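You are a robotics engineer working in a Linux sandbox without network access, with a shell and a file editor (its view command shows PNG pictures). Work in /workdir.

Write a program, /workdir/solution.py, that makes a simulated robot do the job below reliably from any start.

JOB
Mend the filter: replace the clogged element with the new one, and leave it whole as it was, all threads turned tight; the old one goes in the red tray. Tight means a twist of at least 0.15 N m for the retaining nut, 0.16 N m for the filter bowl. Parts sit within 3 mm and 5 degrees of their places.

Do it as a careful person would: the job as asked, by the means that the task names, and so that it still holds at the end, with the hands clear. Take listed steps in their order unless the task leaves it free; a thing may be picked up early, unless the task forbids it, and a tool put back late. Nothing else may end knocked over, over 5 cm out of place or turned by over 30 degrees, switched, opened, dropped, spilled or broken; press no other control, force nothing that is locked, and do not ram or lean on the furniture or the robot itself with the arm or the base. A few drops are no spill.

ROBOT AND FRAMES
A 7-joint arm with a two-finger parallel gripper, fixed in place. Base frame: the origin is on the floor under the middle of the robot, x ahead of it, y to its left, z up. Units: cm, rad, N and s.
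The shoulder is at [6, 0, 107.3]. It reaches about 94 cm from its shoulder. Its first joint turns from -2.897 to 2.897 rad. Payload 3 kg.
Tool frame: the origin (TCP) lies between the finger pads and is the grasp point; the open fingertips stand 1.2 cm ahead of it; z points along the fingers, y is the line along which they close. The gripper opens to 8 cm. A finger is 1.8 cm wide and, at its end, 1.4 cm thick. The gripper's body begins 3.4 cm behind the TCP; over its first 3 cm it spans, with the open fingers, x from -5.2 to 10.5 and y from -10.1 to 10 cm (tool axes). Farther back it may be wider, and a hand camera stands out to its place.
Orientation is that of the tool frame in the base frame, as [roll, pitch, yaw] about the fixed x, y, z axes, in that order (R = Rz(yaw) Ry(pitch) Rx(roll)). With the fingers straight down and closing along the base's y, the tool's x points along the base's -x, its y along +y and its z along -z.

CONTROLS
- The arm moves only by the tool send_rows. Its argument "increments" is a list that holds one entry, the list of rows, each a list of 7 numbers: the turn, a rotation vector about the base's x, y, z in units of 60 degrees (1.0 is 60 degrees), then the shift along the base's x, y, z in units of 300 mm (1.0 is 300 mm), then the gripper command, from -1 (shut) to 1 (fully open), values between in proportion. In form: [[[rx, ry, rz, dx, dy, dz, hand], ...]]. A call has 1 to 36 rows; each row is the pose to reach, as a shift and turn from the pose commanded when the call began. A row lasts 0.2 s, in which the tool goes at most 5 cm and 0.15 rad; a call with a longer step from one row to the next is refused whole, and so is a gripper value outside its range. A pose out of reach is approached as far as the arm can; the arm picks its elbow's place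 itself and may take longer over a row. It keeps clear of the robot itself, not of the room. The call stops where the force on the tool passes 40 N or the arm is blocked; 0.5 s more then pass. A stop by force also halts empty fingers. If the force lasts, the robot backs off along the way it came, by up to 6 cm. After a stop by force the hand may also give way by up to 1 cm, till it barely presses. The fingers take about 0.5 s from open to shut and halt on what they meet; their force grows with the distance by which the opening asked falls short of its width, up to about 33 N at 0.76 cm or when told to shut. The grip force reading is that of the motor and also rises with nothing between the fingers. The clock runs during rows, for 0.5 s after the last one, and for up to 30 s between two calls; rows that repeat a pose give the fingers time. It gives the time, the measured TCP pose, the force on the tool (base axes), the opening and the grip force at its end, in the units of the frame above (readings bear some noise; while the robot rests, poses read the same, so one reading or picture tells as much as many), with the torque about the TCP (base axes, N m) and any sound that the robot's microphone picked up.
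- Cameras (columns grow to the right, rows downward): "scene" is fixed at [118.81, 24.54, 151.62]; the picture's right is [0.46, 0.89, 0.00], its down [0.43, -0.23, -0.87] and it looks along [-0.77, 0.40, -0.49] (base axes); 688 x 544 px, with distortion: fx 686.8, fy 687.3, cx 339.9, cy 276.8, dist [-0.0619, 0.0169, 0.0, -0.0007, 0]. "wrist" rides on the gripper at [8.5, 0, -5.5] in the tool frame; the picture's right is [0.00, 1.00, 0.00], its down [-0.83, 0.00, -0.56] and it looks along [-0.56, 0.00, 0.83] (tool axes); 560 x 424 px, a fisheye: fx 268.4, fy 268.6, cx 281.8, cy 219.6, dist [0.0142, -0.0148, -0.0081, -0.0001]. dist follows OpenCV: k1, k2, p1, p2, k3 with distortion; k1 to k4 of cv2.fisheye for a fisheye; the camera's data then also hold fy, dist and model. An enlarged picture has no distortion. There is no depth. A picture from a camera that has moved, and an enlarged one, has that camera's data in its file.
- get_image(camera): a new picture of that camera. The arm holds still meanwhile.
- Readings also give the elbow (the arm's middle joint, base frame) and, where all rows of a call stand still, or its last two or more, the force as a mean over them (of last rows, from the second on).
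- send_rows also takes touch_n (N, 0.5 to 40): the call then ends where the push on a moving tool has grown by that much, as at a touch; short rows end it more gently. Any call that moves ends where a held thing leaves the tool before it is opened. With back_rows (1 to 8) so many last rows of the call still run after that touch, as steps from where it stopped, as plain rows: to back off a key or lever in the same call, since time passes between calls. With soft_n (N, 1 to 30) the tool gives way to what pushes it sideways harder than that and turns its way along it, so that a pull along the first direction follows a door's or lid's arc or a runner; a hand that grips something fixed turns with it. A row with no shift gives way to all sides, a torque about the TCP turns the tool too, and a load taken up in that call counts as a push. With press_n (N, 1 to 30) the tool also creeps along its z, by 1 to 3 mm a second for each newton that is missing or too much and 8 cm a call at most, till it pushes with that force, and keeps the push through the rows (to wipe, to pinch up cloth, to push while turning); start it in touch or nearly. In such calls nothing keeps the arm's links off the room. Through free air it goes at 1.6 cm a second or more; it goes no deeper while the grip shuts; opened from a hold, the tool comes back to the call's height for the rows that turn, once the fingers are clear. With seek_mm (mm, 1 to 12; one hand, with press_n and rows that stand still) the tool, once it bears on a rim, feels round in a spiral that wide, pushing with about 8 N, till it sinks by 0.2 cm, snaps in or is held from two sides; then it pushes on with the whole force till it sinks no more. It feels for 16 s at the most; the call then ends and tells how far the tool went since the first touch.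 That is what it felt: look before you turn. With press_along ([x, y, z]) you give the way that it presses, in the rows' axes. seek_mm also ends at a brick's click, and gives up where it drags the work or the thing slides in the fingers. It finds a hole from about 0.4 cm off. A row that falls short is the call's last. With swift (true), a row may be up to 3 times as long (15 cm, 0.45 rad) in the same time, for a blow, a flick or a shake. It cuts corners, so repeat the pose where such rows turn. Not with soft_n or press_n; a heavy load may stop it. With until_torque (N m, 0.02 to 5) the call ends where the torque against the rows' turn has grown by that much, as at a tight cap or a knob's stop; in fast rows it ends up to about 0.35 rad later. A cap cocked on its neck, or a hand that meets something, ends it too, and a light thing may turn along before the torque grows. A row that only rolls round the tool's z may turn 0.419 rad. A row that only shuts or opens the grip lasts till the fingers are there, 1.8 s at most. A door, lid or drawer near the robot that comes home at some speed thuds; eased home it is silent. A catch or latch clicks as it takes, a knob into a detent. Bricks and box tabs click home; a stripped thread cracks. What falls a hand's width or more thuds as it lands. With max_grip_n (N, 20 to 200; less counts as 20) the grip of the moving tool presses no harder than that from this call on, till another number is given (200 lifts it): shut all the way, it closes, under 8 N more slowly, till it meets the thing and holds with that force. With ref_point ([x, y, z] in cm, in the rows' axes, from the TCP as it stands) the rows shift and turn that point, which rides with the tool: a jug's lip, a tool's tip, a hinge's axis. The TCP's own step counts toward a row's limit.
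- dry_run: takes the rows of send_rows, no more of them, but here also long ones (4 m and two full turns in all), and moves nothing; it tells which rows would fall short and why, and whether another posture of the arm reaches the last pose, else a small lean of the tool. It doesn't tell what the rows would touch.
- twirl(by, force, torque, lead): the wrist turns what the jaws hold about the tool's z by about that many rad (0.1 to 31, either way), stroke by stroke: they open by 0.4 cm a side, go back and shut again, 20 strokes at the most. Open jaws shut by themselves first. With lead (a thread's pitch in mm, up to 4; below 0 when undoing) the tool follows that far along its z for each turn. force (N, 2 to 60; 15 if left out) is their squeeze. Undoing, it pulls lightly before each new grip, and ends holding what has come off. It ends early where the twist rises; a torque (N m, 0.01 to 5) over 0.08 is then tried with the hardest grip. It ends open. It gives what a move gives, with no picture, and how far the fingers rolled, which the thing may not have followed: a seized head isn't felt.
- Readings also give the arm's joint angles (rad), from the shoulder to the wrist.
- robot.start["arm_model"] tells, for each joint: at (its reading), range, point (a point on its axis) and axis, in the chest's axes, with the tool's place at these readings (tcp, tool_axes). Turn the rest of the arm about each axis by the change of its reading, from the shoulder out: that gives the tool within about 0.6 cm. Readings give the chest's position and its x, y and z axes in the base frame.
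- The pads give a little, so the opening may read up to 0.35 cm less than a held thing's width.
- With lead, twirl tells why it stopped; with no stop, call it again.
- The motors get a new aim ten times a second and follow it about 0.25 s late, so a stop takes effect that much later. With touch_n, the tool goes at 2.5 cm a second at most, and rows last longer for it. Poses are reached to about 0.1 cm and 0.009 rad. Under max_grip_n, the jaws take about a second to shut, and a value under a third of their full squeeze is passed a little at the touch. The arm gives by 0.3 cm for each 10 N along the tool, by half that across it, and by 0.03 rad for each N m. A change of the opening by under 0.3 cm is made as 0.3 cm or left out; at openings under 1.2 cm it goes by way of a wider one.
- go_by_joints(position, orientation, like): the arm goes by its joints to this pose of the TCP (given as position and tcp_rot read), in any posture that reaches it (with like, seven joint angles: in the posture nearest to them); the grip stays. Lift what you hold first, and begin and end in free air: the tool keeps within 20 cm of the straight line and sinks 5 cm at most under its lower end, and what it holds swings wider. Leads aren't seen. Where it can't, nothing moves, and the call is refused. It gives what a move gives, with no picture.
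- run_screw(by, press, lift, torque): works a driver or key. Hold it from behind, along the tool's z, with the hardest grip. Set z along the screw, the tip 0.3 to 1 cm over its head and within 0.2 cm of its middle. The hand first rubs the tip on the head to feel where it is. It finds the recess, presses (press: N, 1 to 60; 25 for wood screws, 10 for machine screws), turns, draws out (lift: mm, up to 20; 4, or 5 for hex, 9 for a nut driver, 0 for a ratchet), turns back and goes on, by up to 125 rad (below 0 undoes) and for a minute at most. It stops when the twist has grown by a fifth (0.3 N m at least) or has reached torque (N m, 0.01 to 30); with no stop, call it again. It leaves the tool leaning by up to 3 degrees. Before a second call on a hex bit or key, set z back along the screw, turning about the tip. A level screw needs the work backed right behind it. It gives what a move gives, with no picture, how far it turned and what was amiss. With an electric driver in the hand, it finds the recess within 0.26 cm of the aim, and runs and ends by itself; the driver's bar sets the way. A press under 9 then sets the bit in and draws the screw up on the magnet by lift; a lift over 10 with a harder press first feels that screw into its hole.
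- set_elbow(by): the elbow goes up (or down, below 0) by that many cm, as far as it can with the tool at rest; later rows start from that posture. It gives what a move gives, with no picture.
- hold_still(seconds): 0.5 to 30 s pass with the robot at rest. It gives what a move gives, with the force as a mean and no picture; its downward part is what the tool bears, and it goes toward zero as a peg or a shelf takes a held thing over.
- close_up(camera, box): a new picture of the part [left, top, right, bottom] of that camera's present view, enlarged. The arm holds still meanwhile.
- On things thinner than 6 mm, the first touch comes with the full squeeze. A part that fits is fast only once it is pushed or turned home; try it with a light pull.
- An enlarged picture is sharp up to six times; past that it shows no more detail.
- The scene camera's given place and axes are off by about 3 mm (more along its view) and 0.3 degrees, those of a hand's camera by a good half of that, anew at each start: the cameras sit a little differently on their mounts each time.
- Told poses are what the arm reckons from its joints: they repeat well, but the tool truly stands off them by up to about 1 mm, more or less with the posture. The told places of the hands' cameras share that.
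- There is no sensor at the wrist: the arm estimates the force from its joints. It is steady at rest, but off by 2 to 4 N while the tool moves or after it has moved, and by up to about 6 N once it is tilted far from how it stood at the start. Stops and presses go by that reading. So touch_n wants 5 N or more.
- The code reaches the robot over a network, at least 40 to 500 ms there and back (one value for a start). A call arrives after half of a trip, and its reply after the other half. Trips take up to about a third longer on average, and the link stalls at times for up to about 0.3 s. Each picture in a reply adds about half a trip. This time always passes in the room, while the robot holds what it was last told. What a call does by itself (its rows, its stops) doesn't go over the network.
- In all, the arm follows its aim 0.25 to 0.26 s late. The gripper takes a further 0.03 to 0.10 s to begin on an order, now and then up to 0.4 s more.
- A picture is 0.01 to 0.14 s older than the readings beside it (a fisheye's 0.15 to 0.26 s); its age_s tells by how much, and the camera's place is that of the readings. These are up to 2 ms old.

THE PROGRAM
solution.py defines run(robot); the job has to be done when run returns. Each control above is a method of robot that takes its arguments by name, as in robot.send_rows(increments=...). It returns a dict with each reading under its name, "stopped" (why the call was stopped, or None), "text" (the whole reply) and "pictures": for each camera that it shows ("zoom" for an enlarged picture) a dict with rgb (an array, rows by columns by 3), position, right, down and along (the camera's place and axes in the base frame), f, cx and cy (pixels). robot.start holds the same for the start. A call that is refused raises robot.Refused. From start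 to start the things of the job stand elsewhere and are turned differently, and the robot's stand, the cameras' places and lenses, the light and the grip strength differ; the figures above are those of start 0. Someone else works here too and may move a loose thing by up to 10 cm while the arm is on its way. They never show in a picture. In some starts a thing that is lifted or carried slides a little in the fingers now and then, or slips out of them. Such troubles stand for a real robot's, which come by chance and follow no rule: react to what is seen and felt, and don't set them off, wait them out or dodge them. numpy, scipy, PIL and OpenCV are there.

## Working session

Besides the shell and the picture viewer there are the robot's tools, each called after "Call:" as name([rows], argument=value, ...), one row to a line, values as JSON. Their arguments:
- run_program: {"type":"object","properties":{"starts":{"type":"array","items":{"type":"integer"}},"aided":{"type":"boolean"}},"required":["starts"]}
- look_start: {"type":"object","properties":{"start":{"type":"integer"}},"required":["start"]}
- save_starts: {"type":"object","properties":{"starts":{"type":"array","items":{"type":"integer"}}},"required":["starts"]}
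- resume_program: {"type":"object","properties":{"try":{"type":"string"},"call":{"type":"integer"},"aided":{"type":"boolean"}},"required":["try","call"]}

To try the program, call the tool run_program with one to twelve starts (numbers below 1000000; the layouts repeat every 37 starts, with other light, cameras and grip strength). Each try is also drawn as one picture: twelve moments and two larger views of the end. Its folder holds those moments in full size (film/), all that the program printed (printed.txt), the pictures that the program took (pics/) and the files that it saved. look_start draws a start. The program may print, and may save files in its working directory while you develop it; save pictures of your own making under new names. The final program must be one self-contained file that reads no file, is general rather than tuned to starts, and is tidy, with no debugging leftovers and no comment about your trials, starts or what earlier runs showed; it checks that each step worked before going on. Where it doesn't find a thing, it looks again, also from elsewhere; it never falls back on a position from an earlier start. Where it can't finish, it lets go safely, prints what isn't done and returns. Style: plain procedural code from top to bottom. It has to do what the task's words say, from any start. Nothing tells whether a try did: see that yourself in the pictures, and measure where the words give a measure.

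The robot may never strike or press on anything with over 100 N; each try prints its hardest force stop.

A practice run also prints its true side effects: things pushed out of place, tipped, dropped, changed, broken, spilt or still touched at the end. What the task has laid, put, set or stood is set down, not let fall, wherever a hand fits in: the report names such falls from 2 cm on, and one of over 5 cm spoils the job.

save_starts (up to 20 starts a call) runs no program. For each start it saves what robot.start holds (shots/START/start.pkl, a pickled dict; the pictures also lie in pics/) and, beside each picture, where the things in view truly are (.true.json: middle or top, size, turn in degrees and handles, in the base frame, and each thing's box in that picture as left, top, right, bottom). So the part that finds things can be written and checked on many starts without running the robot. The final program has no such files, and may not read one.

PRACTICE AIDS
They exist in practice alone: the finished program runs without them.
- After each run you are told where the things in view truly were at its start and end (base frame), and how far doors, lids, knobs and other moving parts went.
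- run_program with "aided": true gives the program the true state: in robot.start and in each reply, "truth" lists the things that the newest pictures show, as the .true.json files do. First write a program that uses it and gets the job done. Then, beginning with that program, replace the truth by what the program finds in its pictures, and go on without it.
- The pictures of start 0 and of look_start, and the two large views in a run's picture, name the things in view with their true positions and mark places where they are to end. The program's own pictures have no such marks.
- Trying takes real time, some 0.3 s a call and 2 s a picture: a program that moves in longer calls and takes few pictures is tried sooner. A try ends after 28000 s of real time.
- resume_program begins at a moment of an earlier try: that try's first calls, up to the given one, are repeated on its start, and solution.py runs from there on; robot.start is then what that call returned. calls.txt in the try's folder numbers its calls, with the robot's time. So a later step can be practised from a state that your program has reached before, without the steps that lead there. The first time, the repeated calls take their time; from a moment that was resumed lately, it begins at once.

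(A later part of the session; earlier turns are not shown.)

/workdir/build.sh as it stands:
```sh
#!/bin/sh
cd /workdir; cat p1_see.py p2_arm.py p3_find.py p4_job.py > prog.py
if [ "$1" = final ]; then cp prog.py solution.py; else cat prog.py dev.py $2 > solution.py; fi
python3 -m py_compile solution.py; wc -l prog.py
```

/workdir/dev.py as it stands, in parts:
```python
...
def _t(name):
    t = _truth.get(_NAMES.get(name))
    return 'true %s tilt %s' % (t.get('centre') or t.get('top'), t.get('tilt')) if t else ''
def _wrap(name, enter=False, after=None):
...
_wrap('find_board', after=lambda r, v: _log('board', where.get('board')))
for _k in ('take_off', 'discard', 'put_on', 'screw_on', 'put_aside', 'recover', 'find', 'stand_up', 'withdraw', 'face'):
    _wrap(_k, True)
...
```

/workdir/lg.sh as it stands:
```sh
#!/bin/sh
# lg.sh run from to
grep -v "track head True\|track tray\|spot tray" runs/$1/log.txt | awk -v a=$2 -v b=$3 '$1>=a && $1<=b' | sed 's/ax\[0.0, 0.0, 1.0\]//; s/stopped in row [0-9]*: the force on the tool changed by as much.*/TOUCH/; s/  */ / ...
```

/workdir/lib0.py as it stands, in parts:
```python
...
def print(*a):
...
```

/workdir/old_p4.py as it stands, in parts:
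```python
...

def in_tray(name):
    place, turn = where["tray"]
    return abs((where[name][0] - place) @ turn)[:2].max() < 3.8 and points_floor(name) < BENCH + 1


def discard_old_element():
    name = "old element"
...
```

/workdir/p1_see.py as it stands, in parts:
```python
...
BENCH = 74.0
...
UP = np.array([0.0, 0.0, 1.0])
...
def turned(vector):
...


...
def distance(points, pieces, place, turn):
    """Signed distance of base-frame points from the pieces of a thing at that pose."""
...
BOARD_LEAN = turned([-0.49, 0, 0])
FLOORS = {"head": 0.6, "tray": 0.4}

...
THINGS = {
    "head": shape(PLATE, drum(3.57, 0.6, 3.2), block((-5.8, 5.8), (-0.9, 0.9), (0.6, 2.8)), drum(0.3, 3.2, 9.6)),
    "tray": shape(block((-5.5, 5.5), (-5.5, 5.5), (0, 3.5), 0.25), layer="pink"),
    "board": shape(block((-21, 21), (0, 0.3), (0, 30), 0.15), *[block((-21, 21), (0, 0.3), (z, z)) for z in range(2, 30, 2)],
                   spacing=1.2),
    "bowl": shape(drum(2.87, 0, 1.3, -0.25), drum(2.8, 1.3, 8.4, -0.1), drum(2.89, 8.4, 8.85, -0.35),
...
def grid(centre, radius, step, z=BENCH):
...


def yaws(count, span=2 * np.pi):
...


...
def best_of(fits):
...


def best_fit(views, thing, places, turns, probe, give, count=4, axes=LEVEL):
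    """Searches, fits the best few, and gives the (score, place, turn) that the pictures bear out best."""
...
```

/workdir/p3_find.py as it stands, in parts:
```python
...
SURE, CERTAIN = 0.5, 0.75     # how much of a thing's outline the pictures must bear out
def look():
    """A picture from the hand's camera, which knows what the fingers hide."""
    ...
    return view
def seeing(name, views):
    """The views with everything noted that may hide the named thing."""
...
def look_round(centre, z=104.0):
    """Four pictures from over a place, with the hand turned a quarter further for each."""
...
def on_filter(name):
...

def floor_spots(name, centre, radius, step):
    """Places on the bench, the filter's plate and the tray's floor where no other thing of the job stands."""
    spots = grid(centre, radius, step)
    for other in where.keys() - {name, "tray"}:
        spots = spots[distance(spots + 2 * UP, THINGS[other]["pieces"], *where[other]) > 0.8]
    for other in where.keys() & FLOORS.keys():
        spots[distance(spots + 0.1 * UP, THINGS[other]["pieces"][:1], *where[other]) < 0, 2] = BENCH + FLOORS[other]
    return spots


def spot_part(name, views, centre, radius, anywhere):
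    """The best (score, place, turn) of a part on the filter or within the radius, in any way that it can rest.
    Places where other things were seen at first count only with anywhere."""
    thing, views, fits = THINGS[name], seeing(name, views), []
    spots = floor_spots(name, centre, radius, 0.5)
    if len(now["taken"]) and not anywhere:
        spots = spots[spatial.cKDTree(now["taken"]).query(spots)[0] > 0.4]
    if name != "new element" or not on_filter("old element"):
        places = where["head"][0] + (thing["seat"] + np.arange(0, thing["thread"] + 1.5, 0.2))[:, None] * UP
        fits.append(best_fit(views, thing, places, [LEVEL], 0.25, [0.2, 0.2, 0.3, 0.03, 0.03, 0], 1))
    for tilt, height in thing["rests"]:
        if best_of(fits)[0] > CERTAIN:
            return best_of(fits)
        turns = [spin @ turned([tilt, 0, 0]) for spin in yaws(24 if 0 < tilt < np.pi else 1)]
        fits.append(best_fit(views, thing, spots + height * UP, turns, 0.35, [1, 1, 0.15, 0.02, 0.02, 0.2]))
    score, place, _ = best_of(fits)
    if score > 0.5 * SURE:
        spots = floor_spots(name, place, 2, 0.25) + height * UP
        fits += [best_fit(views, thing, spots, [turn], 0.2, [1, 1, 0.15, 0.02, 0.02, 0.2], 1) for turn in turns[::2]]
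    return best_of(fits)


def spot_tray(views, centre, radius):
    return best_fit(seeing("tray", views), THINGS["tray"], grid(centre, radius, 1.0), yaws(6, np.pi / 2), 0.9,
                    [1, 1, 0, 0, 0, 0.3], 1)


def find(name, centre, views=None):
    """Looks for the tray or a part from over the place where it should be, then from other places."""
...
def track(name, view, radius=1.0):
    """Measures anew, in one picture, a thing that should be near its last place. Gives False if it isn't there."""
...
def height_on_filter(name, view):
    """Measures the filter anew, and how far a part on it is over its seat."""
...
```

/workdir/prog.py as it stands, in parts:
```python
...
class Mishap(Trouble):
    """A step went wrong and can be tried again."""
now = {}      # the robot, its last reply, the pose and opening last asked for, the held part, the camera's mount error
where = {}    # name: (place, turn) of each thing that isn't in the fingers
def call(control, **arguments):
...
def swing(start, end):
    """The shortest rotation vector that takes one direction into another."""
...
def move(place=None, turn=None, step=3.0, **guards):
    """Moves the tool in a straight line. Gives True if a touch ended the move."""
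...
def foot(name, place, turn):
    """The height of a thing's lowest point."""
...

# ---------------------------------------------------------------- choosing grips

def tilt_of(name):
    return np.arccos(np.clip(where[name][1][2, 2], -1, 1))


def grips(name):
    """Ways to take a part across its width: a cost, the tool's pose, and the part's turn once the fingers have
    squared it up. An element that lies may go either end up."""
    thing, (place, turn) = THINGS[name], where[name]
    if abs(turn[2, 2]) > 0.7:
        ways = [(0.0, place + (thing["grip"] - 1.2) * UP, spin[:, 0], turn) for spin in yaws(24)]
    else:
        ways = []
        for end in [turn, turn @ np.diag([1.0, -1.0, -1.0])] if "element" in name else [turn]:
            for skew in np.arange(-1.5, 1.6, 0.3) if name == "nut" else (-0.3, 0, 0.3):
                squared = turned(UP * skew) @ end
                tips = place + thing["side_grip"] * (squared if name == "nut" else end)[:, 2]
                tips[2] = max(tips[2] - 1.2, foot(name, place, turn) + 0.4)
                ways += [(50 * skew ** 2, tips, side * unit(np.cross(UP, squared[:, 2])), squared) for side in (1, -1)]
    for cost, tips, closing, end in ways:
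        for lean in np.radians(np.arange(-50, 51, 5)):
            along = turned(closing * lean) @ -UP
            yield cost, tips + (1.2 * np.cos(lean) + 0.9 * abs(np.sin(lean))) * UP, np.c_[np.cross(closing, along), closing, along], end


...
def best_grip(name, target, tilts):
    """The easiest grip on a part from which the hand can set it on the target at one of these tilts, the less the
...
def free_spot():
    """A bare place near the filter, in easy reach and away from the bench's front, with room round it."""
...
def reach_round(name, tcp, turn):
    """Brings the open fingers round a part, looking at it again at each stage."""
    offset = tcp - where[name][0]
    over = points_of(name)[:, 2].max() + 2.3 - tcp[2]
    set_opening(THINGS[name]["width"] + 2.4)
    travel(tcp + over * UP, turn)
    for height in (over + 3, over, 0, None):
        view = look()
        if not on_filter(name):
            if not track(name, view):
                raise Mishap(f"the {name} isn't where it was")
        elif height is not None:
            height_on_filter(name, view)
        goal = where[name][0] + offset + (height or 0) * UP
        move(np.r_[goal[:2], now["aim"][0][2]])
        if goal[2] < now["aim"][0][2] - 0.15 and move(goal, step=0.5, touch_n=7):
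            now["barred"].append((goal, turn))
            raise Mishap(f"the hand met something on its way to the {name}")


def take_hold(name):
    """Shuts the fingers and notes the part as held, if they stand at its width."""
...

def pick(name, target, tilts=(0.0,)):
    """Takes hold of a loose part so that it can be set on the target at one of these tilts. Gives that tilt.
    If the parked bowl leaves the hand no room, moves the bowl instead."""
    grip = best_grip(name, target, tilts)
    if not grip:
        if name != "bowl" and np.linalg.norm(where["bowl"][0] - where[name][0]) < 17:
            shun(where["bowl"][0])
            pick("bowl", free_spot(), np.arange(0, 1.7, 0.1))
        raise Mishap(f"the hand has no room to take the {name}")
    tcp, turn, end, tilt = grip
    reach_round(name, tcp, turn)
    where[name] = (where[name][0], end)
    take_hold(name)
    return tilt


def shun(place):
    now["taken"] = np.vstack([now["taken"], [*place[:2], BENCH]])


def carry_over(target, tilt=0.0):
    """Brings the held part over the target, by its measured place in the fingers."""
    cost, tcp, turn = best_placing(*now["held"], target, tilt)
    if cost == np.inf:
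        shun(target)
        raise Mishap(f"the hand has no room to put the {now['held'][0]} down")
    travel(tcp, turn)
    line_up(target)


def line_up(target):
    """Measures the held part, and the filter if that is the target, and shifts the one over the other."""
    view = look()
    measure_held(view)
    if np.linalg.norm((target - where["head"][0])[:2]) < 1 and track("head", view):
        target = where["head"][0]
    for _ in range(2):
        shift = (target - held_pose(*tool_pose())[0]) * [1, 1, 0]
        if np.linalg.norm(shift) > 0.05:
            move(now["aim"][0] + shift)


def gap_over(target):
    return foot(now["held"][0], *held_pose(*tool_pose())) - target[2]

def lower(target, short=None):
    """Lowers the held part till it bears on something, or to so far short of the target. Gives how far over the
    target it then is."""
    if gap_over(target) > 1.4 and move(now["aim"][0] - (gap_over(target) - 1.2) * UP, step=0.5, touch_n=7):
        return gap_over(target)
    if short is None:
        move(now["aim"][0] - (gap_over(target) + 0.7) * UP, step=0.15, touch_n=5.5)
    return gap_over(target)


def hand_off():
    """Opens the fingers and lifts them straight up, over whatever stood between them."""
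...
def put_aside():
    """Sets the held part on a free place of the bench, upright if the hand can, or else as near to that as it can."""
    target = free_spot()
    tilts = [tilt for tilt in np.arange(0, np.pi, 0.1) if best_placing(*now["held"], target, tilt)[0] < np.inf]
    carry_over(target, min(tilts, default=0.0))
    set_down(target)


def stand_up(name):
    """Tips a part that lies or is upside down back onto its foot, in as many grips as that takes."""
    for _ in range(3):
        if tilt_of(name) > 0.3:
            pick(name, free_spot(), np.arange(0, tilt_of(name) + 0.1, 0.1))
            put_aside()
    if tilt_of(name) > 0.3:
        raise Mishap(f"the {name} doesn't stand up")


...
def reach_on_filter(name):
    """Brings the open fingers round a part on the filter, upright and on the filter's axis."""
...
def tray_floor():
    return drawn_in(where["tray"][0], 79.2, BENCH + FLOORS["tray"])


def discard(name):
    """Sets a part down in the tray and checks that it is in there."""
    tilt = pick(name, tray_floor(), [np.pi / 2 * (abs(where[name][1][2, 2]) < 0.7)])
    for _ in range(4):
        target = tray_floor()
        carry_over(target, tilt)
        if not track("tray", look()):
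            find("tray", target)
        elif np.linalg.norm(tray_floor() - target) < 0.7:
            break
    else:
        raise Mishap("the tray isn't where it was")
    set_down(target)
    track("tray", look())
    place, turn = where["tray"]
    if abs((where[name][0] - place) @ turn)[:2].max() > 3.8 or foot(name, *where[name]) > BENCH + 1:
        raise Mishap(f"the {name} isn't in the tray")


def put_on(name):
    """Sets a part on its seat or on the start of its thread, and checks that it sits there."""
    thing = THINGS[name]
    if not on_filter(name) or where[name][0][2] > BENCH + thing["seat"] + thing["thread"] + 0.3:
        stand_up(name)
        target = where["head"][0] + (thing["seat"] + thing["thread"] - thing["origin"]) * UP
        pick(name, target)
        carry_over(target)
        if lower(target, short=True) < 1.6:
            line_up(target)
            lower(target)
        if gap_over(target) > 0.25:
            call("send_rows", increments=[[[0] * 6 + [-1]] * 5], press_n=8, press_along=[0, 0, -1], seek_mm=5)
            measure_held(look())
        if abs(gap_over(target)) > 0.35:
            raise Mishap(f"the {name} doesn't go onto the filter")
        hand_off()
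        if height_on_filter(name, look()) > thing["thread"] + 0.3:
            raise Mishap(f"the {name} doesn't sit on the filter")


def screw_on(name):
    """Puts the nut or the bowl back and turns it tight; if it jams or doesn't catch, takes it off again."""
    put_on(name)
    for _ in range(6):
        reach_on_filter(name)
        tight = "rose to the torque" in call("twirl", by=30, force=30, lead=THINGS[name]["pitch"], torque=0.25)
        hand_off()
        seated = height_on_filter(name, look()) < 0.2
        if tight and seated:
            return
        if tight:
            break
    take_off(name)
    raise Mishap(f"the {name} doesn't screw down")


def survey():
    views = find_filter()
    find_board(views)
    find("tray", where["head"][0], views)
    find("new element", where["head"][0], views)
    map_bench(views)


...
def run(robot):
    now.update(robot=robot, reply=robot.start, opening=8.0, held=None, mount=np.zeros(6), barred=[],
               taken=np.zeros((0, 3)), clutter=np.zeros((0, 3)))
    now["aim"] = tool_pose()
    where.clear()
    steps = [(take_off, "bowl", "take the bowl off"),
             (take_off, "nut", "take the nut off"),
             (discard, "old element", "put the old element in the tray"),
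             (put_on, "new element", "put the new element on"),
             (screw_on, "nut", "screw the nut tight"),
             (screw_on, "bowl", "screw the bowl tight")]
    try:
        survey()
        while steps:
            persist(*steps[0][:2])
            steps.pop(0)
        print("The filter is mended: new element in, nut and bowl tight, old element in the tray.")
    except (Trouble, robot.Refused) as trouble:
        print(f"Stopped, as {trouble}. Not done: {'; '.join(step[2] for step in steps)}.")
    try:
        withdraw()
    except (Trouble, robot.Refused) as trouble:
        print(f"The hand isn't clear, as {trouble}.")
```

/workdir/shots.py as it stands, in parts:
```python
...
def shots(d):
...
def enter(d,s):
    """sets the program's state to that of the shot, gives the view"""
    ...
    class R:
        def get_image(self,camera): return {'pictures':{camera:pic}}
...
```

Call:
resume_program(try="021_start0", call=338, aided=true)

```text
start 0: the program ran to its end; ended at 1049 s after 23 calls; force stops 0; side effects: element old was dropped, not set down; picture: runs/022_start0/film.png
truly, at the start (base frame, cm): new element middle [38.8, 79.9, 76.6], turned 54.0 degrees; retaining nut middle [34.7, 68.0, 83.3], turned 0.0 degrees; filter bowl middle [34.7, 68.0, 82.7], turned 0.0 degrees; clogged element middle [34.7, 68.0, 79.8], turned 0.0 degrees; red tray top [19.7, 70.0, 74.4], turned 180.0 degrees
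truly, at the end (base frame, cm): new element middle [34.7, 68.0, 79.8], turned 32.0 degrees; retaining nut middle [34.7, 68.0, 83.3], turned -8.0 degrees; filter bowl middle [47.6, 65.7, 79.5], turned 16.0 degrees; clogged element middle [19.6, 70.0, 77.0], turned 4.0 degrees; red tray top [19.7, 70.1, 74.4], turned -180.0 degrees; waste tray middle [19.7, 70.1, 75.7], turned 0.0 degrees; long scan lens middle [3.5, 64.5, 75.3], turned 0.0 degrees; lens clip middle [4.5, 57.0, 74.9], turned 0.0 degrees; air supply lever middle [66.2, 79.0, 81.7], turned to 0.0 degrees (shut 0.0, open 90.0); leaflet middle [26.9, 102.7, 87.3], turned 11.0 degrees; hose plug middle [68.3, 69.2, 74.7], turned -88.0 degrees; polygon mirror middle [0.5, 72.0, 74.6], turned 0.0 degrees; hose plug middle [68.3, 61.4, 74.7], turned -88.0 degrees; hose plug middle [70.7, 65.3, 74.7], turned -88.0 degrees; hose plug middle [70.7, 73.1, 74.7], turned -88.0 degrees; lens clip middle [-1.5, 57.0, 74.9], turned 0.0 degrees
truly, parts that move: air supply lever turns from 0 (shut) to 90 (open) degrees: 0 at the start, 0 to 0 on the way, 0 at the end
[{'name': 'retaining nut', 'centre': [34.7, 68.0, 83.3], 'size': [3.2, 3.0, 1.8], 'yaw': 60.0, 'tilt': 0, 'foot_top_z': [82.4, 84.2]}]
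0.1 the twist at the wrist rose to the torque asked for ['fingers rolled: 0.559'] [('retaining nut', 18.0, [34.7, 68.0, 83.3]), ('new element', 32.0, [34.7, 68.0, 79.8])]
0.15 the twist at the wrist rose to the torque asked for ['fingers rolled: 0.017'] [('retaining nut', 11.0, [34.7, 68.0, 83.3]), ('new element', 32.0, [34.7, 68.0, 79.8])]
0.2 the twist at the wrist rose to the torque asked for ['fingers rolled: 0.035'] [('retaining nut', 8.0, [34.7, 68.0, 83.3]), ('new element', 32.0, [34.7, 68.0, 79.8])]
0.25 the twist at the wrist rose to the torque asked for ['fingers rolled: 0.035'] [('retaining nut', 1.0, [34.7, 68.0, 83.3]), ('new element', 32.0, [34.7, 68.0, 79.8])]
0.3 the twist at the wrist rose to the torque asked for ['fingers rolled: 0.017'] [('retaining nut', 0.0, [34.7, 68.0, 83.3]), ('new element', 32.0, [34.7, 68.0, 79.8])]
0.35 the twist at the wrist rose to the torque asked for ['fingers rolled: 0.017'] [('retaining nut', -2.0, [34.7, 68.0, 83.3]), ('new element', 32.0, [34.7, 68.0, 79.8])]
0.4 the twist at the wrist rose to the torque asked for ['fingers rolled: 0.035'] [('retaining nut', -3.0, [34.7, 68.0, 83.3]), ('new element', 32.0, [34.7, 68.0, 79.8])]
0.5 None ['fingers rolled: 3.002'] [('retaining nut', -6.0, [34.7, 68.0, 83.3]), ('new element', 32.0, [34.7, 68.0, 79.8])]
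0.6 None ['fingers rolled: 3.002'] [('retaining nut', -6.0, [34.7, 68.0, 83.3]), ('new element', 32.0, [34.7, 68.0, 79.8])]
0.8 None ['fingers rolled: 3.002'] [('retaining nut', -7.0, [34.7, 68.0, 83.3]), ('new element', 32.0, [34.7, 68.0, 79.8])]
1.1 None ['fingers rolled: 3.002'] [('retaining nut', -8.0, [34.7, 68.0, 83.3]), ('new element', 32.0, [34.7, 68.0, 79.8])]
time_s: 1049.2
position: [34.73, 68.0, 84.39]
tcp_rot: [-3.142, 0.0, -2.929]
force: [0.0, -0.2, -0.1]
mean force: [-0.06, -0.17, -0.15]
ft_torque: [-0.05, -0.13, 0.08]
opening: 3.87
finger_force: 0.1
joint angles: [1.082, 0.867, 0.119, 1.353, -0.113, 0.929, 1.016]
elbow: [18.88, 26.39, 121.51]
chest position: [-0.02, -0.02, 107.32]
chest axes: [[1.0, 0.0, 0.0], [0.0, 1.0, 0.0], [0.0, 0.0, 1.0]]
fingers rolled: 3.002
strokes: 4
```

```bash
cd /workdir && cat > solution.py <<'EOF'
def run(robot):
    def state():
        t = {x['name']: x for x in robot.get_image(camera='wrist').get('truth', [])}
        return [(n, t[n].get('yaw'), t[n].get('centre')) for n in ('filter bowl',) if n in t]
    print(state())
    for tq in (0.1, 0.15, 0.2, 0.25, 0.3, 0.35, 0.4, 0.5, 0.6, 0.8, 1.1):
        r = robot.twirl(by=1.5, force=30, lead=2, torque=tq)
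        print(tq, r['stopped'], [l for l in r['text'].split('\n') if 'rolled' in l or 'heard' in l], state())
        if 'crack' in r['text']: break
EOF
grep -h "filter bowl middle" -o runs/018_start5/printed.txt | head -1
```

```text
(no output)
```

Call:
resume_program(try="021_start0", call=395, aided=true)

```text
start 0: the program ran to its end; ended at 1141 s after 23 calls; force stops 0; side effects: element old was dropped, not set down; picture: runs/023_start0/film.png
truly, at the start (base frame, cm): new element middle [38.8, 79.9, 76.6], turned 54.0 degrees; retaining nut middle [34.7, 68.0, 83.3], turned 0.0 degrees; filter bowl middle [34.7, 68.0, 82.7], turned 0.0 degrees; clogged element middle [34.7, 68.0, 79.8], turned 0.0 degrees; red tray top [19.7, 70.0, 74.4], turned 180.0 degrees
truly, at the end (base frame, cm): new element middle [34.7, 68.0, 79.8], turned 32.0 degrees; retaining nut middle [34.7, 68.0, 83.3], turned 9.0 degrees; filter bowl middle [34.7, 68.0, 82.7], turned 15.0 degrees; clogged element middle [19.6, 70.0, 77.0], turned 4.0 degrees; red tray top [19.7, 70.1, 74.4], turned -180.0 degrees; waste tray middle [19.7, 70.1, 75.7], turned 0.0 degrees; long scan lens middle [3.5, 64.5, 75.3], turned 0.0 degrees; air supply lever middle [66.2, 79.0, 81.7], turned to 0.0 degrees (shut 0.0, open 90.0); lens clip middle [4.5, 57.0, 74.9], turned 0.0 degrees; leaflet middle [26.9, 102.7, 87.3], turned 11.0 degrees; hose plug middle [68.3, 69.2, 74.7], turned -88.0 degrees; hose plug middle [68.3, 61.4, 74.7], turned -88.0 degrees; polygon mirror middle [0.5, 72.0, 74.6], turned 0.0 degrees; hose plug middle [70.7, 65.3, 74.7], turned -88.0 degrees; hose plug middle [70.7, 73.1, 74.7], turned -88.0 degrees; lens clip middle [-1.5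, 57.0, 74.9], turned 0.0 degrees
truly, parts that move: air supply lever turns from 0 (shut) to 90 (open) degrees: 0 at the start, 0 to 0 on the way, 0 at the end
[('filter bowl', 45.0, [34.7, 68.0, 82.7])]
0.1 the twist at the wrist rose to the torque asked for ['fingers rolled: 0.017'] [('filter bowl', 35.0, [34.7, 68.0, 82.7])]
0.15 the twist at the wrist rose to the torque asked for ['fingers rolled: 0.035'] [('filter bowl', 29.0, [34.7, 68.0, 82.7])]
0.2 the twist at the wrist rose to the torque asked for ['fingers rolled: 0.035'] [('filter bowl', 24.0, [34.7, 68.0, 82.7])]
0.25 the twist at the wrist rose to the torque asked for ['fingers rolled: 0.035'] [('filter bowl', 19.0, [34.7, 68.0, 82.7])]
0.3 the twist at the wrist rose to the torque asked for ['fingers rolled: 0.035'] [('filter bowl', 18.0, [34.7, 68.0, 82.7])]
0.35 the twist at the wrist rose to the torque asked for ['fingers rolled: 0.035'] [('filter bowl', 17.0, [34.7, 68.0, 82.7])]
0.4 the twist at the wrist rose to the torque asked for ['fingers rolled: 0.017'] [('filter bowl', 17.0, [34.7, 68.0, 82.7])]
0.5 the twist at the wrist rose to the torque asked for ['fingers rolled: 0.017'] [('filter bowl', 16.0, [34.7, 68.0, 82.7])]
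0.6 the twist at the wrist rose to the torque asked for ['fingers rolled: 0.017'] [('filter bowl', 16.0, [34.7, 68.0, 82.7])]
0.8 the twist at the wrist rose to the torque asked for ['fingers rolled: 0.035'] [('filter bowl', 19.0, [34.7, 68.0, 82.7])]
1.1 None ['fingers rolled: 1.501'] [('filter bowl', 15.0, [34.7, 68.0, 82.7])]
```

```bash
cd /workdir && ./lg.sh 021_start0 455 570 200; echo; grep -n "DROP old" runs/021_start27/log.txt; ./lg.sh 021_start27 600 740 200 | grep -v "track"
```

```text
 457.7 reached old element [34.66,68.06,81.44]
 459.3 hold None 3.94 32.80
 461.2 * send_rows (34.67 68.08 90.03) op 0.00 F (-1.30 -0.30 0.30) T 0.05 q3 0.6 q7 -0.7 el 123 stopped in row 7: the held thing left the tool; the commande
 461.2 ! discard Mishap('the old element slipped out of the fingers')
 461.2 > recover old element
 463.7 > find old element [34.67,68.07,88.3]
 478.7 spot old element (0.94 [34.6,68.04,79.7] ) true [34.7,68.0,79.8] tilt 0
 478.7 > discard old element
 478.7 grip [34.6,68.04,81.47] ax[0.06,-0.06,-1.0] roll -1.16 tilt 0.00
 486.1 height old element -0.00 0.99 true [34.7,68.0,79.8] tilt 0
 488.5 height old element 0.01 1.00 true [34.7,68.0,79.8] tilt 0
 491.8 height old element 0.00 0.92 true [34.7,68.0,79.8] tilt 0
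 496.4 reached old element [34.74,68.05,81.54]
 497.6 hold None 3.94 33.40
 503.9 DROP old element ([21.88,70.06,89.3] ax[-0.04,-0.2,0.98])
 506.7 * send_rows (21.79 69.74 90.99) op 0.00 F (-0.40 0.50 0.20) T 0.03 q3 0.7 q7 -0.6 el 126 heard: thud
 507.7 ! discard Mishap('the old element slipped out of the fingers')
 507.7 > recover old element
 510.2 > find old element [21.86,70.07,89.3]
 526.0 spot old element (0.74 [22.61,73.31,76.99] ax[-0.0,-0.01,1.0]) true [22.6,73.2,77.0] tilt 0
 526.0 > discard old element
 526.0 grip [22.61,73.31,78.69] ax[0.0,0.0,-1.0] roll 1.35 tilt 0.00
 539.1 track old element True 0.85 ([22.59,73.28,76.99] ax[-0.0,-0.01,1.0]) true [22.6,73.2,77.0] tilt 0
 542.6 track old element True 0.85 ([22.54,73.28,76.99] ax[-0.0,-0.01,1.0]) true [22.6,73.2,77.0] tilt 0
 546.0 track old element True 0.84 ([22.57,73.25,76.99] ax[-0.0,-0.01,1.0]) true [22.6,73.2,77.0] tilt 0
 549.4 track old element True 0.79 ([22.57,73.26,76.99] ax[-0.0,-0.01,1.0]) true [22.6,73.2,77.0] tilt 0
 550.6 reached old element [22.57,73.29,78.7]
 551.9 hold None 3.87 33.20
 556.1 held old element ([-0.01,-0.02,1.77] ax[0.0,-0.01,-1.0]) score 0.90 ([19.73,70.14,88.24] ax[0.0,-0.01,1.0]) true [19.7,70.1,88.3] tilt 1
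 566.4 * send_rows (19.66 70.08 78.75) op 3.87 F (-0.20 0.60 1.00) T 0.03 q3 0.3 q7 1.1 el 120 TOUCH
 566.4 lower gap -0.03
 569.0 track old element True 0.83 ([19.63,70.09,77.01] ax[0.0,-0.01,1.0]) true [19.7,70.0,77.0] tilt 0
 569.0 > put_on new element
 569.0 > stand_up new element
 569.0 grip [38.79,79.92,78.59] ax[0.21,0.37,-0.91] roll -2.98 tilt 0.00

86: 486.2  DROP old element ([10.48, 70.16, 88.23] ax[-0.01, -0.11, 0.99])
 610.8 ! reach_round Mishap("the new element isn't where it was")
 610.8 ! put_on Mishap("the new element isn't where it was")
 610.8 > recover new element
 613.6 > find new element [25.23,61.87,76.73]
 629.5 spot new element (0.70 [25.19,61.36,76.75] ax[0.01,-0.0,1.0]) true [25.2,61.9,77.0] tilt 14
 629.5 > put_on new element
 629.5 > stand_up new element
 629.5 grip [25.19,61.36,78.64] ax[0.0,0.26,-0.97] roll -0.34 tilt 0.00
 652.3 ! reach_round Mishap("the new element isn't where it was")
 652.3 ! put_on Mishap("the new element isn't where it was")
 652.3 > recover new element
 655.1 > find new element [25.19,62.01,76.75]
 671.2 spot new element (0.69 [25.2,61.38,76.72] ax[0.01,-0.01,1.0]) true [25.2,61.9,77.0] tilt 14
 671.2 > put_on new element
 671.2 > stand_up new element
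 671.2 grip [25.2,61.38,78.61] ax[0.0,0.26,-0.97] roll -0.34 tilt 0.00
 688.2 ! reach_round Mishap("the new element isn't where it was")
 688.2 ! put_on Mishap("the new element isn't where it was")
 688.2 > recover new element
 691.2 > find new element [25.2,61.38,76.72]
 706.8 spot new element (0.67 [25.19,61.38,76.7] ax[0.01,-0.01,1.0]) true [25.2,61.9,77.0] tilt 14
 706.8 > put_on new element
 706.8 > stand_up new element
 706.8 grip [25.19,61.38,78.59] ax[0.0,0.26,-0.97] roll -0.34 tilt 0.00
 733.4 ! reach_round Mishap("the new element isn't where it was")
 733.4 ! put_on Mishap("the new element isn't where it was")
 733.4 > recover new element
 736.0 > find new element [25.26,62.52,76.7]
```

```bash
cd /workdir && ./lg.sh 021_start27 480 560 200 | grep -v "track"; grep "DROP old" -A3 runs/021_start20/log.txt | cut -c1-200; cat shots.py
```

```text
 480.0 hold None 3.95 25.90
 486.2 DROP old element ([10.48,70.16,88.23] ax[-0.01,-0.11,0.99])
 489.1 * send_rows (10.45 69.99 89.99) op 0.00 F (1.30 0.80 -0.10) T 0.06 q3 0.7 q7 0.0 el 127 heard: thud
 490.1 ! discard Mishap('the old element slipped out of the fingers')
 490.1 > recover old element
 492.6 > find old element [10.48,70.16,88.23]
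 508.2 spot old element (0.84 [10.54,73.21,76.97] ax[0.0,-0.0,1.0]) true [10.5,73.2,77.0] tilt 0
 508.2 > discard old element
 508.2 grip [10.54,73.21,78.75] ax[0.09,-0.0,-1.0] roll -1.61 tilt 0.00
 525.1 reached old element [10.52,73.29,78.79]
 526.4 hold None 3.95 26.30
 530.1 held old element ([-0.22,0.01,1.81] ax[0.09,0.0,-1.0]) score 0.93 ([9.62,70.06,87.37] ax[-0.0,0.0,1.0]) true [9.7,70.0,87.4] tilt 1
 538.4 * send_rows (9.67 70.11 78.79) op 3.95 F (0.10 0.20 0.00) T -0.03 q3 0.7 q7 -0.9 el 118 TOUCH
 538.4 lower gap -0.04
 540.9 > put_on new element
 540.9 > stand_up new element
 540.9 grip [16.79,81.57,78.43] ax[-0.04,0.17,-0.98] roll -0.42 tilt 0.00
 558.9 reached new element [16.78,81.57,78.42]
 475.5  DROP old element ([54.86, 44.95, 88.48] ax[-0.38, -0.39, 0.84])
 479.4 ! discard Mishap('the old element slipped out of the fingers')
 479.4 > recover old element
 481.9  > find old element [54.86, 44.94, 88.48]
import sys,pickle,glob,json,os,warnings,numpy as np,cv2
warnings.simplefilter('ignore')
import prog as M
from prog import *
N={'bowl': 'filter bowl', 'nut': 'retaining nut', 'old element': 'clogged element', 'new element': 'new element','tray':'red tray'}
def shots(d):
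    S=pickle.load(open(d+'/shots.pkl','rb'))['shots']; F=sorted(glob.glob(d+'/pics/*.png'),key=lambda f:int(os.path.basename(f).split('_')[0]))[2:]
    for s,f in zip(S,F): s['file']=f[:-4]
    return S
def enter(d,s):
    """sets the program's state to that of the shot, gives the view"""
    f=s['file']
    pic=json.load(open(f+'.json')); pic['rgb']=cv2.imread(f+'.png')[...,::-1].copy()
    now.update(reply=s['reply'],held=s['held'],mount=s['mount']); now.setdefault('taken',np.zeros((0,3))); now.setdefault('clutter',np.zeros((0,3))); where.clear(); where.update(s['where'])
    class R:
        def get_image(self,camera): return {'pictures':{camera:pic}}
    now['robot']=R(); now['aim']=tool_pose()
    return look()
```

```bash
cd /workdir && awk '$2>=459 && $2<=464.5 || $2>=496 && $2<=511' runs/021_start0/calls.txt | cut -c1-100; cat > solution.py <<'EOF'
def run(robot):
    robot.hold_still(seconds=3)
EOF
```

```text
140 459.3 s send_rows
141 461.2 s send_rows
142 462.5 s send_rows
143 463.7 s send_rows
165 496.4 s send_rows
166 497.6 s send_rows
167 499.7 s send_rows
168 502.7 s send_rows
169 503.9 s send_rows
170 506.7 s send_rows
171 507.7 s send_rows
172 508.9 s send_rows
173 510.2 s send_rows
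```

```bash
cd /workdir && cat > solution.py <<'EOF'
def run(robot):
    print(robot.start['position'], robot.start['opening'])
    z = robot.start['position'][2]
    r = robot.send_rows(increments=[[[0,0,0,0,0,-(z-80.0)*(k+1)/20/30,-1] for k in range(20)]], touch_n=7)
    r = robot.send_rows(increments=[[[0,0,0,0,0,-2.0*(k+1)/14/30,-1] for k in range(14)]], touch_n=5.5)
    print(r['position'], r['stopped'])
    robot.send_rows(increments=[[[0,0,0,0,0,0,0.5]]*3])
    robot.send_rows(increments=[[[0,0,0,0,0,(k+1)*2/30,0.5] for k in range(6)]])
EOF
```

```text
(no output)
```

Call:
resume_program(try="021_start0", call=168, aided=true)

```text
start 0: the program ran to its end; ended at 513 s after 4 calls; force stops 0; side effects: none; picture: runs/024_start0/film.png
truly, at the start (base frame, cm): new element middle [38.8, 79.9, 76.6], turned 54.0 degrees; retaining nut middle [34.7, 68.0, 83.3], turned 0.0 degrees; filter bowl middle [34.7, 68.0, 82.7], turned 0.0 degrees; clogged element middle [34.7, 68.0, 79.8], turned 0.0 degrees; red tray top [19.7, 70.0, 74.4], turned 180.0 degrees
truly, at the end (base frame, cm): new element middle [38.8, 79.9, 76.6], turned 54.0 degrees; retaining nut middle [24.9, 61.6, 74.9], turned 112.0 degrees; filter bowl middle [47.6, 65.7, 79.5], turned 16.0 degrees; clogged element middle [19.7, 70.1, 77.0], turned -27.0 degrees; red tray top [19.7, 70.0, 74.4], turned 180.0 degrees; waste tray middle [19.7, 70.0, 75.7], turned 0.0 degrees; clamp ring middle [9.0, 72.0, 74.4], turned 180.0 degrees; rotor nut middle [9.0, 80.0, 74.8], turned 0.0 degrees; long scan lens middle [3.5, 64.5, 75.3], turned 0.0 degrees; polygon mirror middle [0.5, 72.0, 74.6], turned 0.0 degrees; lens clip middle [4.5, 57.0, 74.9], turned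 0.0 degrees; beam sensor middle [0.5, 80.0, 75.5], turned 0.0 degrees; lens clip middle [-1.5, 57.0, 74.9], turned 0.0 degrees; leaflet middle [26.9, 102.7, 87.3], turned 11.0 degrees
truly, parts that move: air supply lever turns from 0 (shut) to 90 (open) degrees: 0 at the start, 0 to 0 on the way, 0 at the end
[19.67, 70.07, 89.98] 3.94
[19.65, 70.12, 78.74] stopped in row 11: the force on the tool changed by as much as was asked; the commanded pose now lies on the row's line, as far along as the tool got
```

```bash
cd /workdir && ./build.sh && cat > /tmp/t.py <<'EOF'
import sys,time; sys.path.insert(0,'/workdir')
from shots import *
d='runs/021_start27'; S=shots(d)
idx=[i for i,s in enumerate(S) if 613.6<s['reply']['time_s']<=629.6 and s['camera']=='wrist']
views=[enter(d,S[i]) for i in idx]; print(len(views), S[idx[0]]['truth'].get('new element'))
name='new element'; th=THINGS[name]
t=time.time(); sc,p,R=spot_part(name,views,np.array([25.2,61.9,76]),18,False); print(sc,p.round(2),R[:,2].round(2),time.time()-t)
vs=seeing(name,views)
for lean in [np.zeros(3)]+[0.25*s[:,0] for s in yaws(6)]:
    t=time.time()
    f=best_fit(vs,th,np.vstack([grid(p,1,0.25,p[2]+h) for h in (0,0.4)]),[turned(lean)@R],0.2,[1,1,0.5,0.2,0.2,0.2],1)
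    print(lean.round(2),round(f[0],2),f[1].round(2),f[2][:,2].round(2),round(time.time()-t,2))
EOF
python3 /tmp/t.py
```

```text
1045 prog.py
4 {'name': 'new element', 'centre': [25.2, 61.9, 77.0], 'size': [4.0, 3.9, 5.2], 'yaw': -170.0, 'tilt': 14, 'foot_top_z': [73.9, 80.1]}
0.6962900792130776 [25.18 61.37 76.76] [ 0.01 -0.01  1.  ] 13.858389616012573
[0. 0. 0.] 0.7 [25.24 61.78 76.92] [-0.01 -0.19  0.98] 0.25
[0.25 0.   0.  ] 0.73 [25.22 61.89 76.98] [-0.01 -0.24  0.97] 0.24
[0.13 0.22 0.  ] 0.71 [24.94 61.75 76.95] [ 0.12 -0.18  0.98] 0.24
[-0.12  0.22  0.  ] 0.68 [24.76 61.15 76.81] [0.18 0.08 0.98] 0.25
[-0.25  0.    0.  ] 0.65 [24.94 60.77 76.83] [0.11 0.23 0.97] 0.25
[-0.13 -0.22  0.  ] 0.66 [25.69 61.12 76.95] [-0.21  0.09  0.97] 0.24
[ 0.13 -0.22  0.  ] 0.71 [25.23 61.86 76.96] [-0.01 -0.22  0.97] 0.24
```

```bash
cd /workdir && python3 - <<'EOF'
import re
def sub(f,a,b):
    s=open(f).read(); assert s.count(a)==1,(f,a,s.count(a)); open(f,'w').write(s.replace(a,b))
sub('p1_see.py','FLOORS = {"head": 0.6, "tray": 0.4}','FLOORS = {"head": (0.6, 3.2), "tray": (0.4,)}     # how high a part rests on the first pieces of these things\nPARTS = {"bowl", "nut", "old element", "new element"}')
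sub('p3_find.py','''    """Places on the bench, the filter's plate and the tray's floor where no other thing of the job stands."""
    spots = grid(centre, radius, step)
    for other in where.keys() - {name, "tray"}:
        spots = spots[distance(spots + 2 * UP, THINGS[other]["pieces"], *where[other]) > 0.8]
    for other in where.keys() & FLOORS.keys():
        spots[distance(spots + 0.1 * UP, THINGS[other]["pieces"][:1], *where[other]) < 0, 2] = BENCH + FLOORS[other]
    return spots
''','''    """Places on the bench, on the filter's head and in the tray where no other thing of the job stands."""
    spots = grid(centre, radius, step)
    for other in where.keys() & FLOORS.keys():
        for piece, height in zip(THINGS[other]["pieces"], FLOORS[other]):
            spots[distance(spots + 0.1 * UP, [piece], *where[other]) < 0, 2] = BENCH + height
    for other in where.keys() - {name, "tray"}:
        spots = spots[distance(spots + 2 * UP, THINGS[other]["pieces"], *where[other]) > 0.8]
    return spots
''')
sub('p3_find.py','''        fits += [best_fit(views, thing, spots, [turn], 0.2, [1, 1, 0.15, 0.02, 0.02, 0.2], 1) for turn in turns[::2]]
    return best_of(fits)
''','''        fits += [best_fit(views, thing, spots, [turn], 0.2, [1, 1, 0.15, 0.02, 0.02, 0.2], 1) for turn in turns[::2]]
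    score, place, turn = best_of(fits)
    if 0.5 * SURE < score < CERTAIN:
        spots = np.vstack([grid(place, 1, 0.25, place[2] + rise) for rise in (0, 0.5)])
        leaning = best_of(best_fit(views, thing, spots, [turned(0.25 * spin[0]) @ turn], 0.2, [1, 1, 0.5, 0.2, 0.2, 0.2], 1)
                          for spin in yaws(6))
        fits.append((leaning[0] - 0.02, *leaning[1:]))
    return best_of(fits)
''')
sub('p3_find.py','''    """The best (score, place, turn) of a part on the filter or within the radius, in any way that it can rest.
    Places where''','''    """The best (score, place, turn) of a part on the filter or within the radius, in any way that it can rest or lean.
    Places where''')
sub('p4_job.py','''        ways = [(0.0, place + (thing["grip"] - 1.2) * UP, spin[:, 0], turn) for spin in yaws(24)]
''','''        axis = turn[:, 2] * np.sign(turn[2, 2])
        ways = [(50 * (axis @ closing) ** 2, place + thing["grip"] * axis - 1.2 * UP, closing,
                 turned(swing(axis, axis - (axis @ closing) * closing)) @ turn) for closing, _, _ in yaws(24)]
''')
sub('p4_job.py','''            if not track(name, view):
                raise Mishap(f"the {name} isn't where it was")
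''','''            if not track(name, view):
                now["barred"].append((tcp, turn))
                raise Mishap(f"the {name} isn't where it was")
''')
sub('p4_job.py','''def pick(name, target, tilts=(0.0,)):
    """Takes hold of a loose part so that it can be set on the target at one of these tilts. Gives that tilt.
    If the parked bowl leaves the hand no room, moves the bowl instead."""
    grip = best_grip(name, target, tilts)
    if not grip:
        if name != "bowl" and np.linalg.norm(where["bowl"][0] - where[name][0]) < 17:
            shun(where["bowl"][0])
            pick("bowl", free_spot(), np.arange(0, 1.7, 0.1))
        raise Mishap(f"the hand has no room to take the {name}")
    tcp, turn, end, tilt = grip
    reach_round(name, tcp, turn)
    where[name] = (where[name][0], end)
    take_hold(name)
    return tilt


def shun(place):
    now["taken"] = np.vstack([now["taken"], [*place[:2], BENCH]])
''','''def shun(place):
    now["taken"] = np.vstack([now["taken"], [*place[:2], BENCH]])


def pick(name, target, tilts=(0.0,)):
    """Takes hold of a loose part so that it can be set on the target at one of these tilts. Gives that tilt."""
    grip = best_grip(name, target, tilts)
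    if not grip:
        make_room(name)
        raise Mishap(f"the hand had no room to take the {name}")
    tcp, turn, end, tilt = grip
    reach_round(name, tcp, turn)
    where[name] = (where[name][0], end)
    take_hold(name)
    return tilt


def make_room(name):
    """Moves the nearest part that may be in the hand's way to this one."""
    apart = {other: np.linalg.norm(where[other][0] - where[name][0]) for other in where.keys() & PARTS - {name}}
    for other in sorted(apart, key=apart.get):
        if apart[other] < 17 and not on_filter(other) and not in_tray(other):
            shun(where[other][0])
            if best_grip(other, free_spot(), ANY_TILT):
                pick(other, free_spot(), ANY_TILT)
                return put_aside()
''')
sub('p4_job.py','''# ---------------------------------------------------------------- choosing grips

''','''# ---------------------------------------------------------------- choosing grips

ANY_TILT = np.arange(0, np.pi + 0.1, 0.1)


''')
sub('p4_job.py','for tilt in np.arange(0, np.pi, 0.1) if best_placing','for tilt in ANY_TILT if best_placing')
sub('p4_job.py','pick(name, free_spot(), np.arange(0, tilt_of(name) + 0.1, 0.1))','pick(name, free_spot(), ANY_TILT[ANY_TILT < tilt_of(name) + 0.1])')
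sub('p3_find.py','''def floor_spots(''','''def in_tray(name):
    place, turn = where["tray"]
    return abs((where[name][0] - place) @ turn)[:2].max() < 3.8 and foot(name, *where[name]) < BENCH + 1


def floor_spots(''')
sub('p4_job.py','''    place, turn = where["tray"]
    if abs((where[name][0] - place) @ turn)[:2].max() > 3.8 or foot(name, *where[name]) > BENCH + 1:
        raise''','''    if not in_tray(name):
        raise''')
sub('p4_job.py','BENCH + FLOORS["tray"])','BENCH + FLOORS["tray"][0])')
sub('p4_job.py','''def lower(target, short=None):
    """Lowers the held part till it bears on something, or to so far short of the target. Gives how far over the
    target it then is."""
    if gap_over(target) > 1.4 and move(now["aim"][0] - (gap_over(target) - 1.2) * UP, step=0.5, touch_n=7):
        return gap_over(target)
    if short is None:
        move(now["aim"][0] - (gap_over(target) + 0.7) * UP, step=0.15, touch_n=5.5)
    return gap_over(target)
''','''def approach(target):
    """Lowers the held part till it is just over the target. Gives False if it meets something before."""
    return gap_over(target) < 1.4 or not move(now["aim"][0] - (gap_over(target) - 1.2) * UP, step=0.5, touch_n=7)


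def lower(target):
    """Lowers the held part till it bears on something. Gives how far over the target it then is."""
    if approach(target):
        move(now["aim"][0] - (gap_over(target) + 0.7) * UP, step=0.15, touch_n=5.5)
    return gap_over(target)
''')
sub('p4_job.py','if lower(target, short=True) < 1.6:','if approach(target):')
sub('p4_job.py','''        tight = "rose to the torque" in call("twirl", by=30, force=30, lead=THINGS[name]["pitch"], torque=0.25)
        hand_off()
        seated = height_on_filter(name, look()) < 0.2
        if tight and seated:
            return
        if tight:
            break
''','''        tight = "rose to the torque" in call("twirl", by=30, force=30, lead=pitch, torque=0.25)
        hand_off()
        seated = height_on_filter(name, look()) < 0.2
        if tight and seated:
            reach_on_filter(name)
            for torque in (0.3, 0.35):
                call("twirl", by=0.6, force=30, lead=pitch, torque=torque)
            return hand_off()
        if tight:
            break
''')
sub('p4_job.py','''    put_on(name)
    for _ in range(6):
        reach_on_filter(name)
        tight''','''    pitch = THINGS[name]["pitch"]
    put_on(name)
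    for _ in range(6):
        reach_on_filter(name)
        tight''')
sub('p4_job.py','''def survey():
''','''def check_tray(name):
    """Looks whether the part is still in the tray, and puts it back if it isn't."""
    views = look_round(where["tray"][0])
    find("tray", where["tray"][0], views)
    find(name, where["tray"][0], views)
    if not in_tray(name):
        discard(name)


def survey():
''')
sub('p4_job.py','''             (screw_on, "bowl", "screw the bowl tight")]''','''             (screw_on, "bowl", "screw the bowl tight"),
             (check_tray, "old element", "check that the old element is still in the tray")]''')
s=open('dev.py').read()
s=s.replace("return 'true %s tilt %s' % (t.get('centre') or t.get('top'), t.get('tilt')) if t else ''","return 'true %s tilt %s yaw %s' % (t.get('centre') or t.get('top'), t.get('tilt'), t.get('yaw')) if t else ''")
s=s.replace("'withdraw', 'face')","'withdraw', 'face', 'make_room', 'check_tray')")
open('dev.py','w').write(s)
EOF
./build.sh && sed -i 's/^for lean in.*/for lean in []:/' /tmp/t.py && python3 /tmp/t.py; python3 -m pyflakes prog.py 2>/dev/null | head
```

```text
1087 prog.py
4 {'name': 'new element', 'centre': [25.2, 61.9, 77.0], 'size': [4.0, 3.9, 5.2], 'yaw': -170.0, 'tilt': 14, 'foot_top_z': [73.9, 80.1]}
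0.7150041854675596 [25.21 61.9  76.98] [-0.   -0.24  0.97] 14.848409175872803
```

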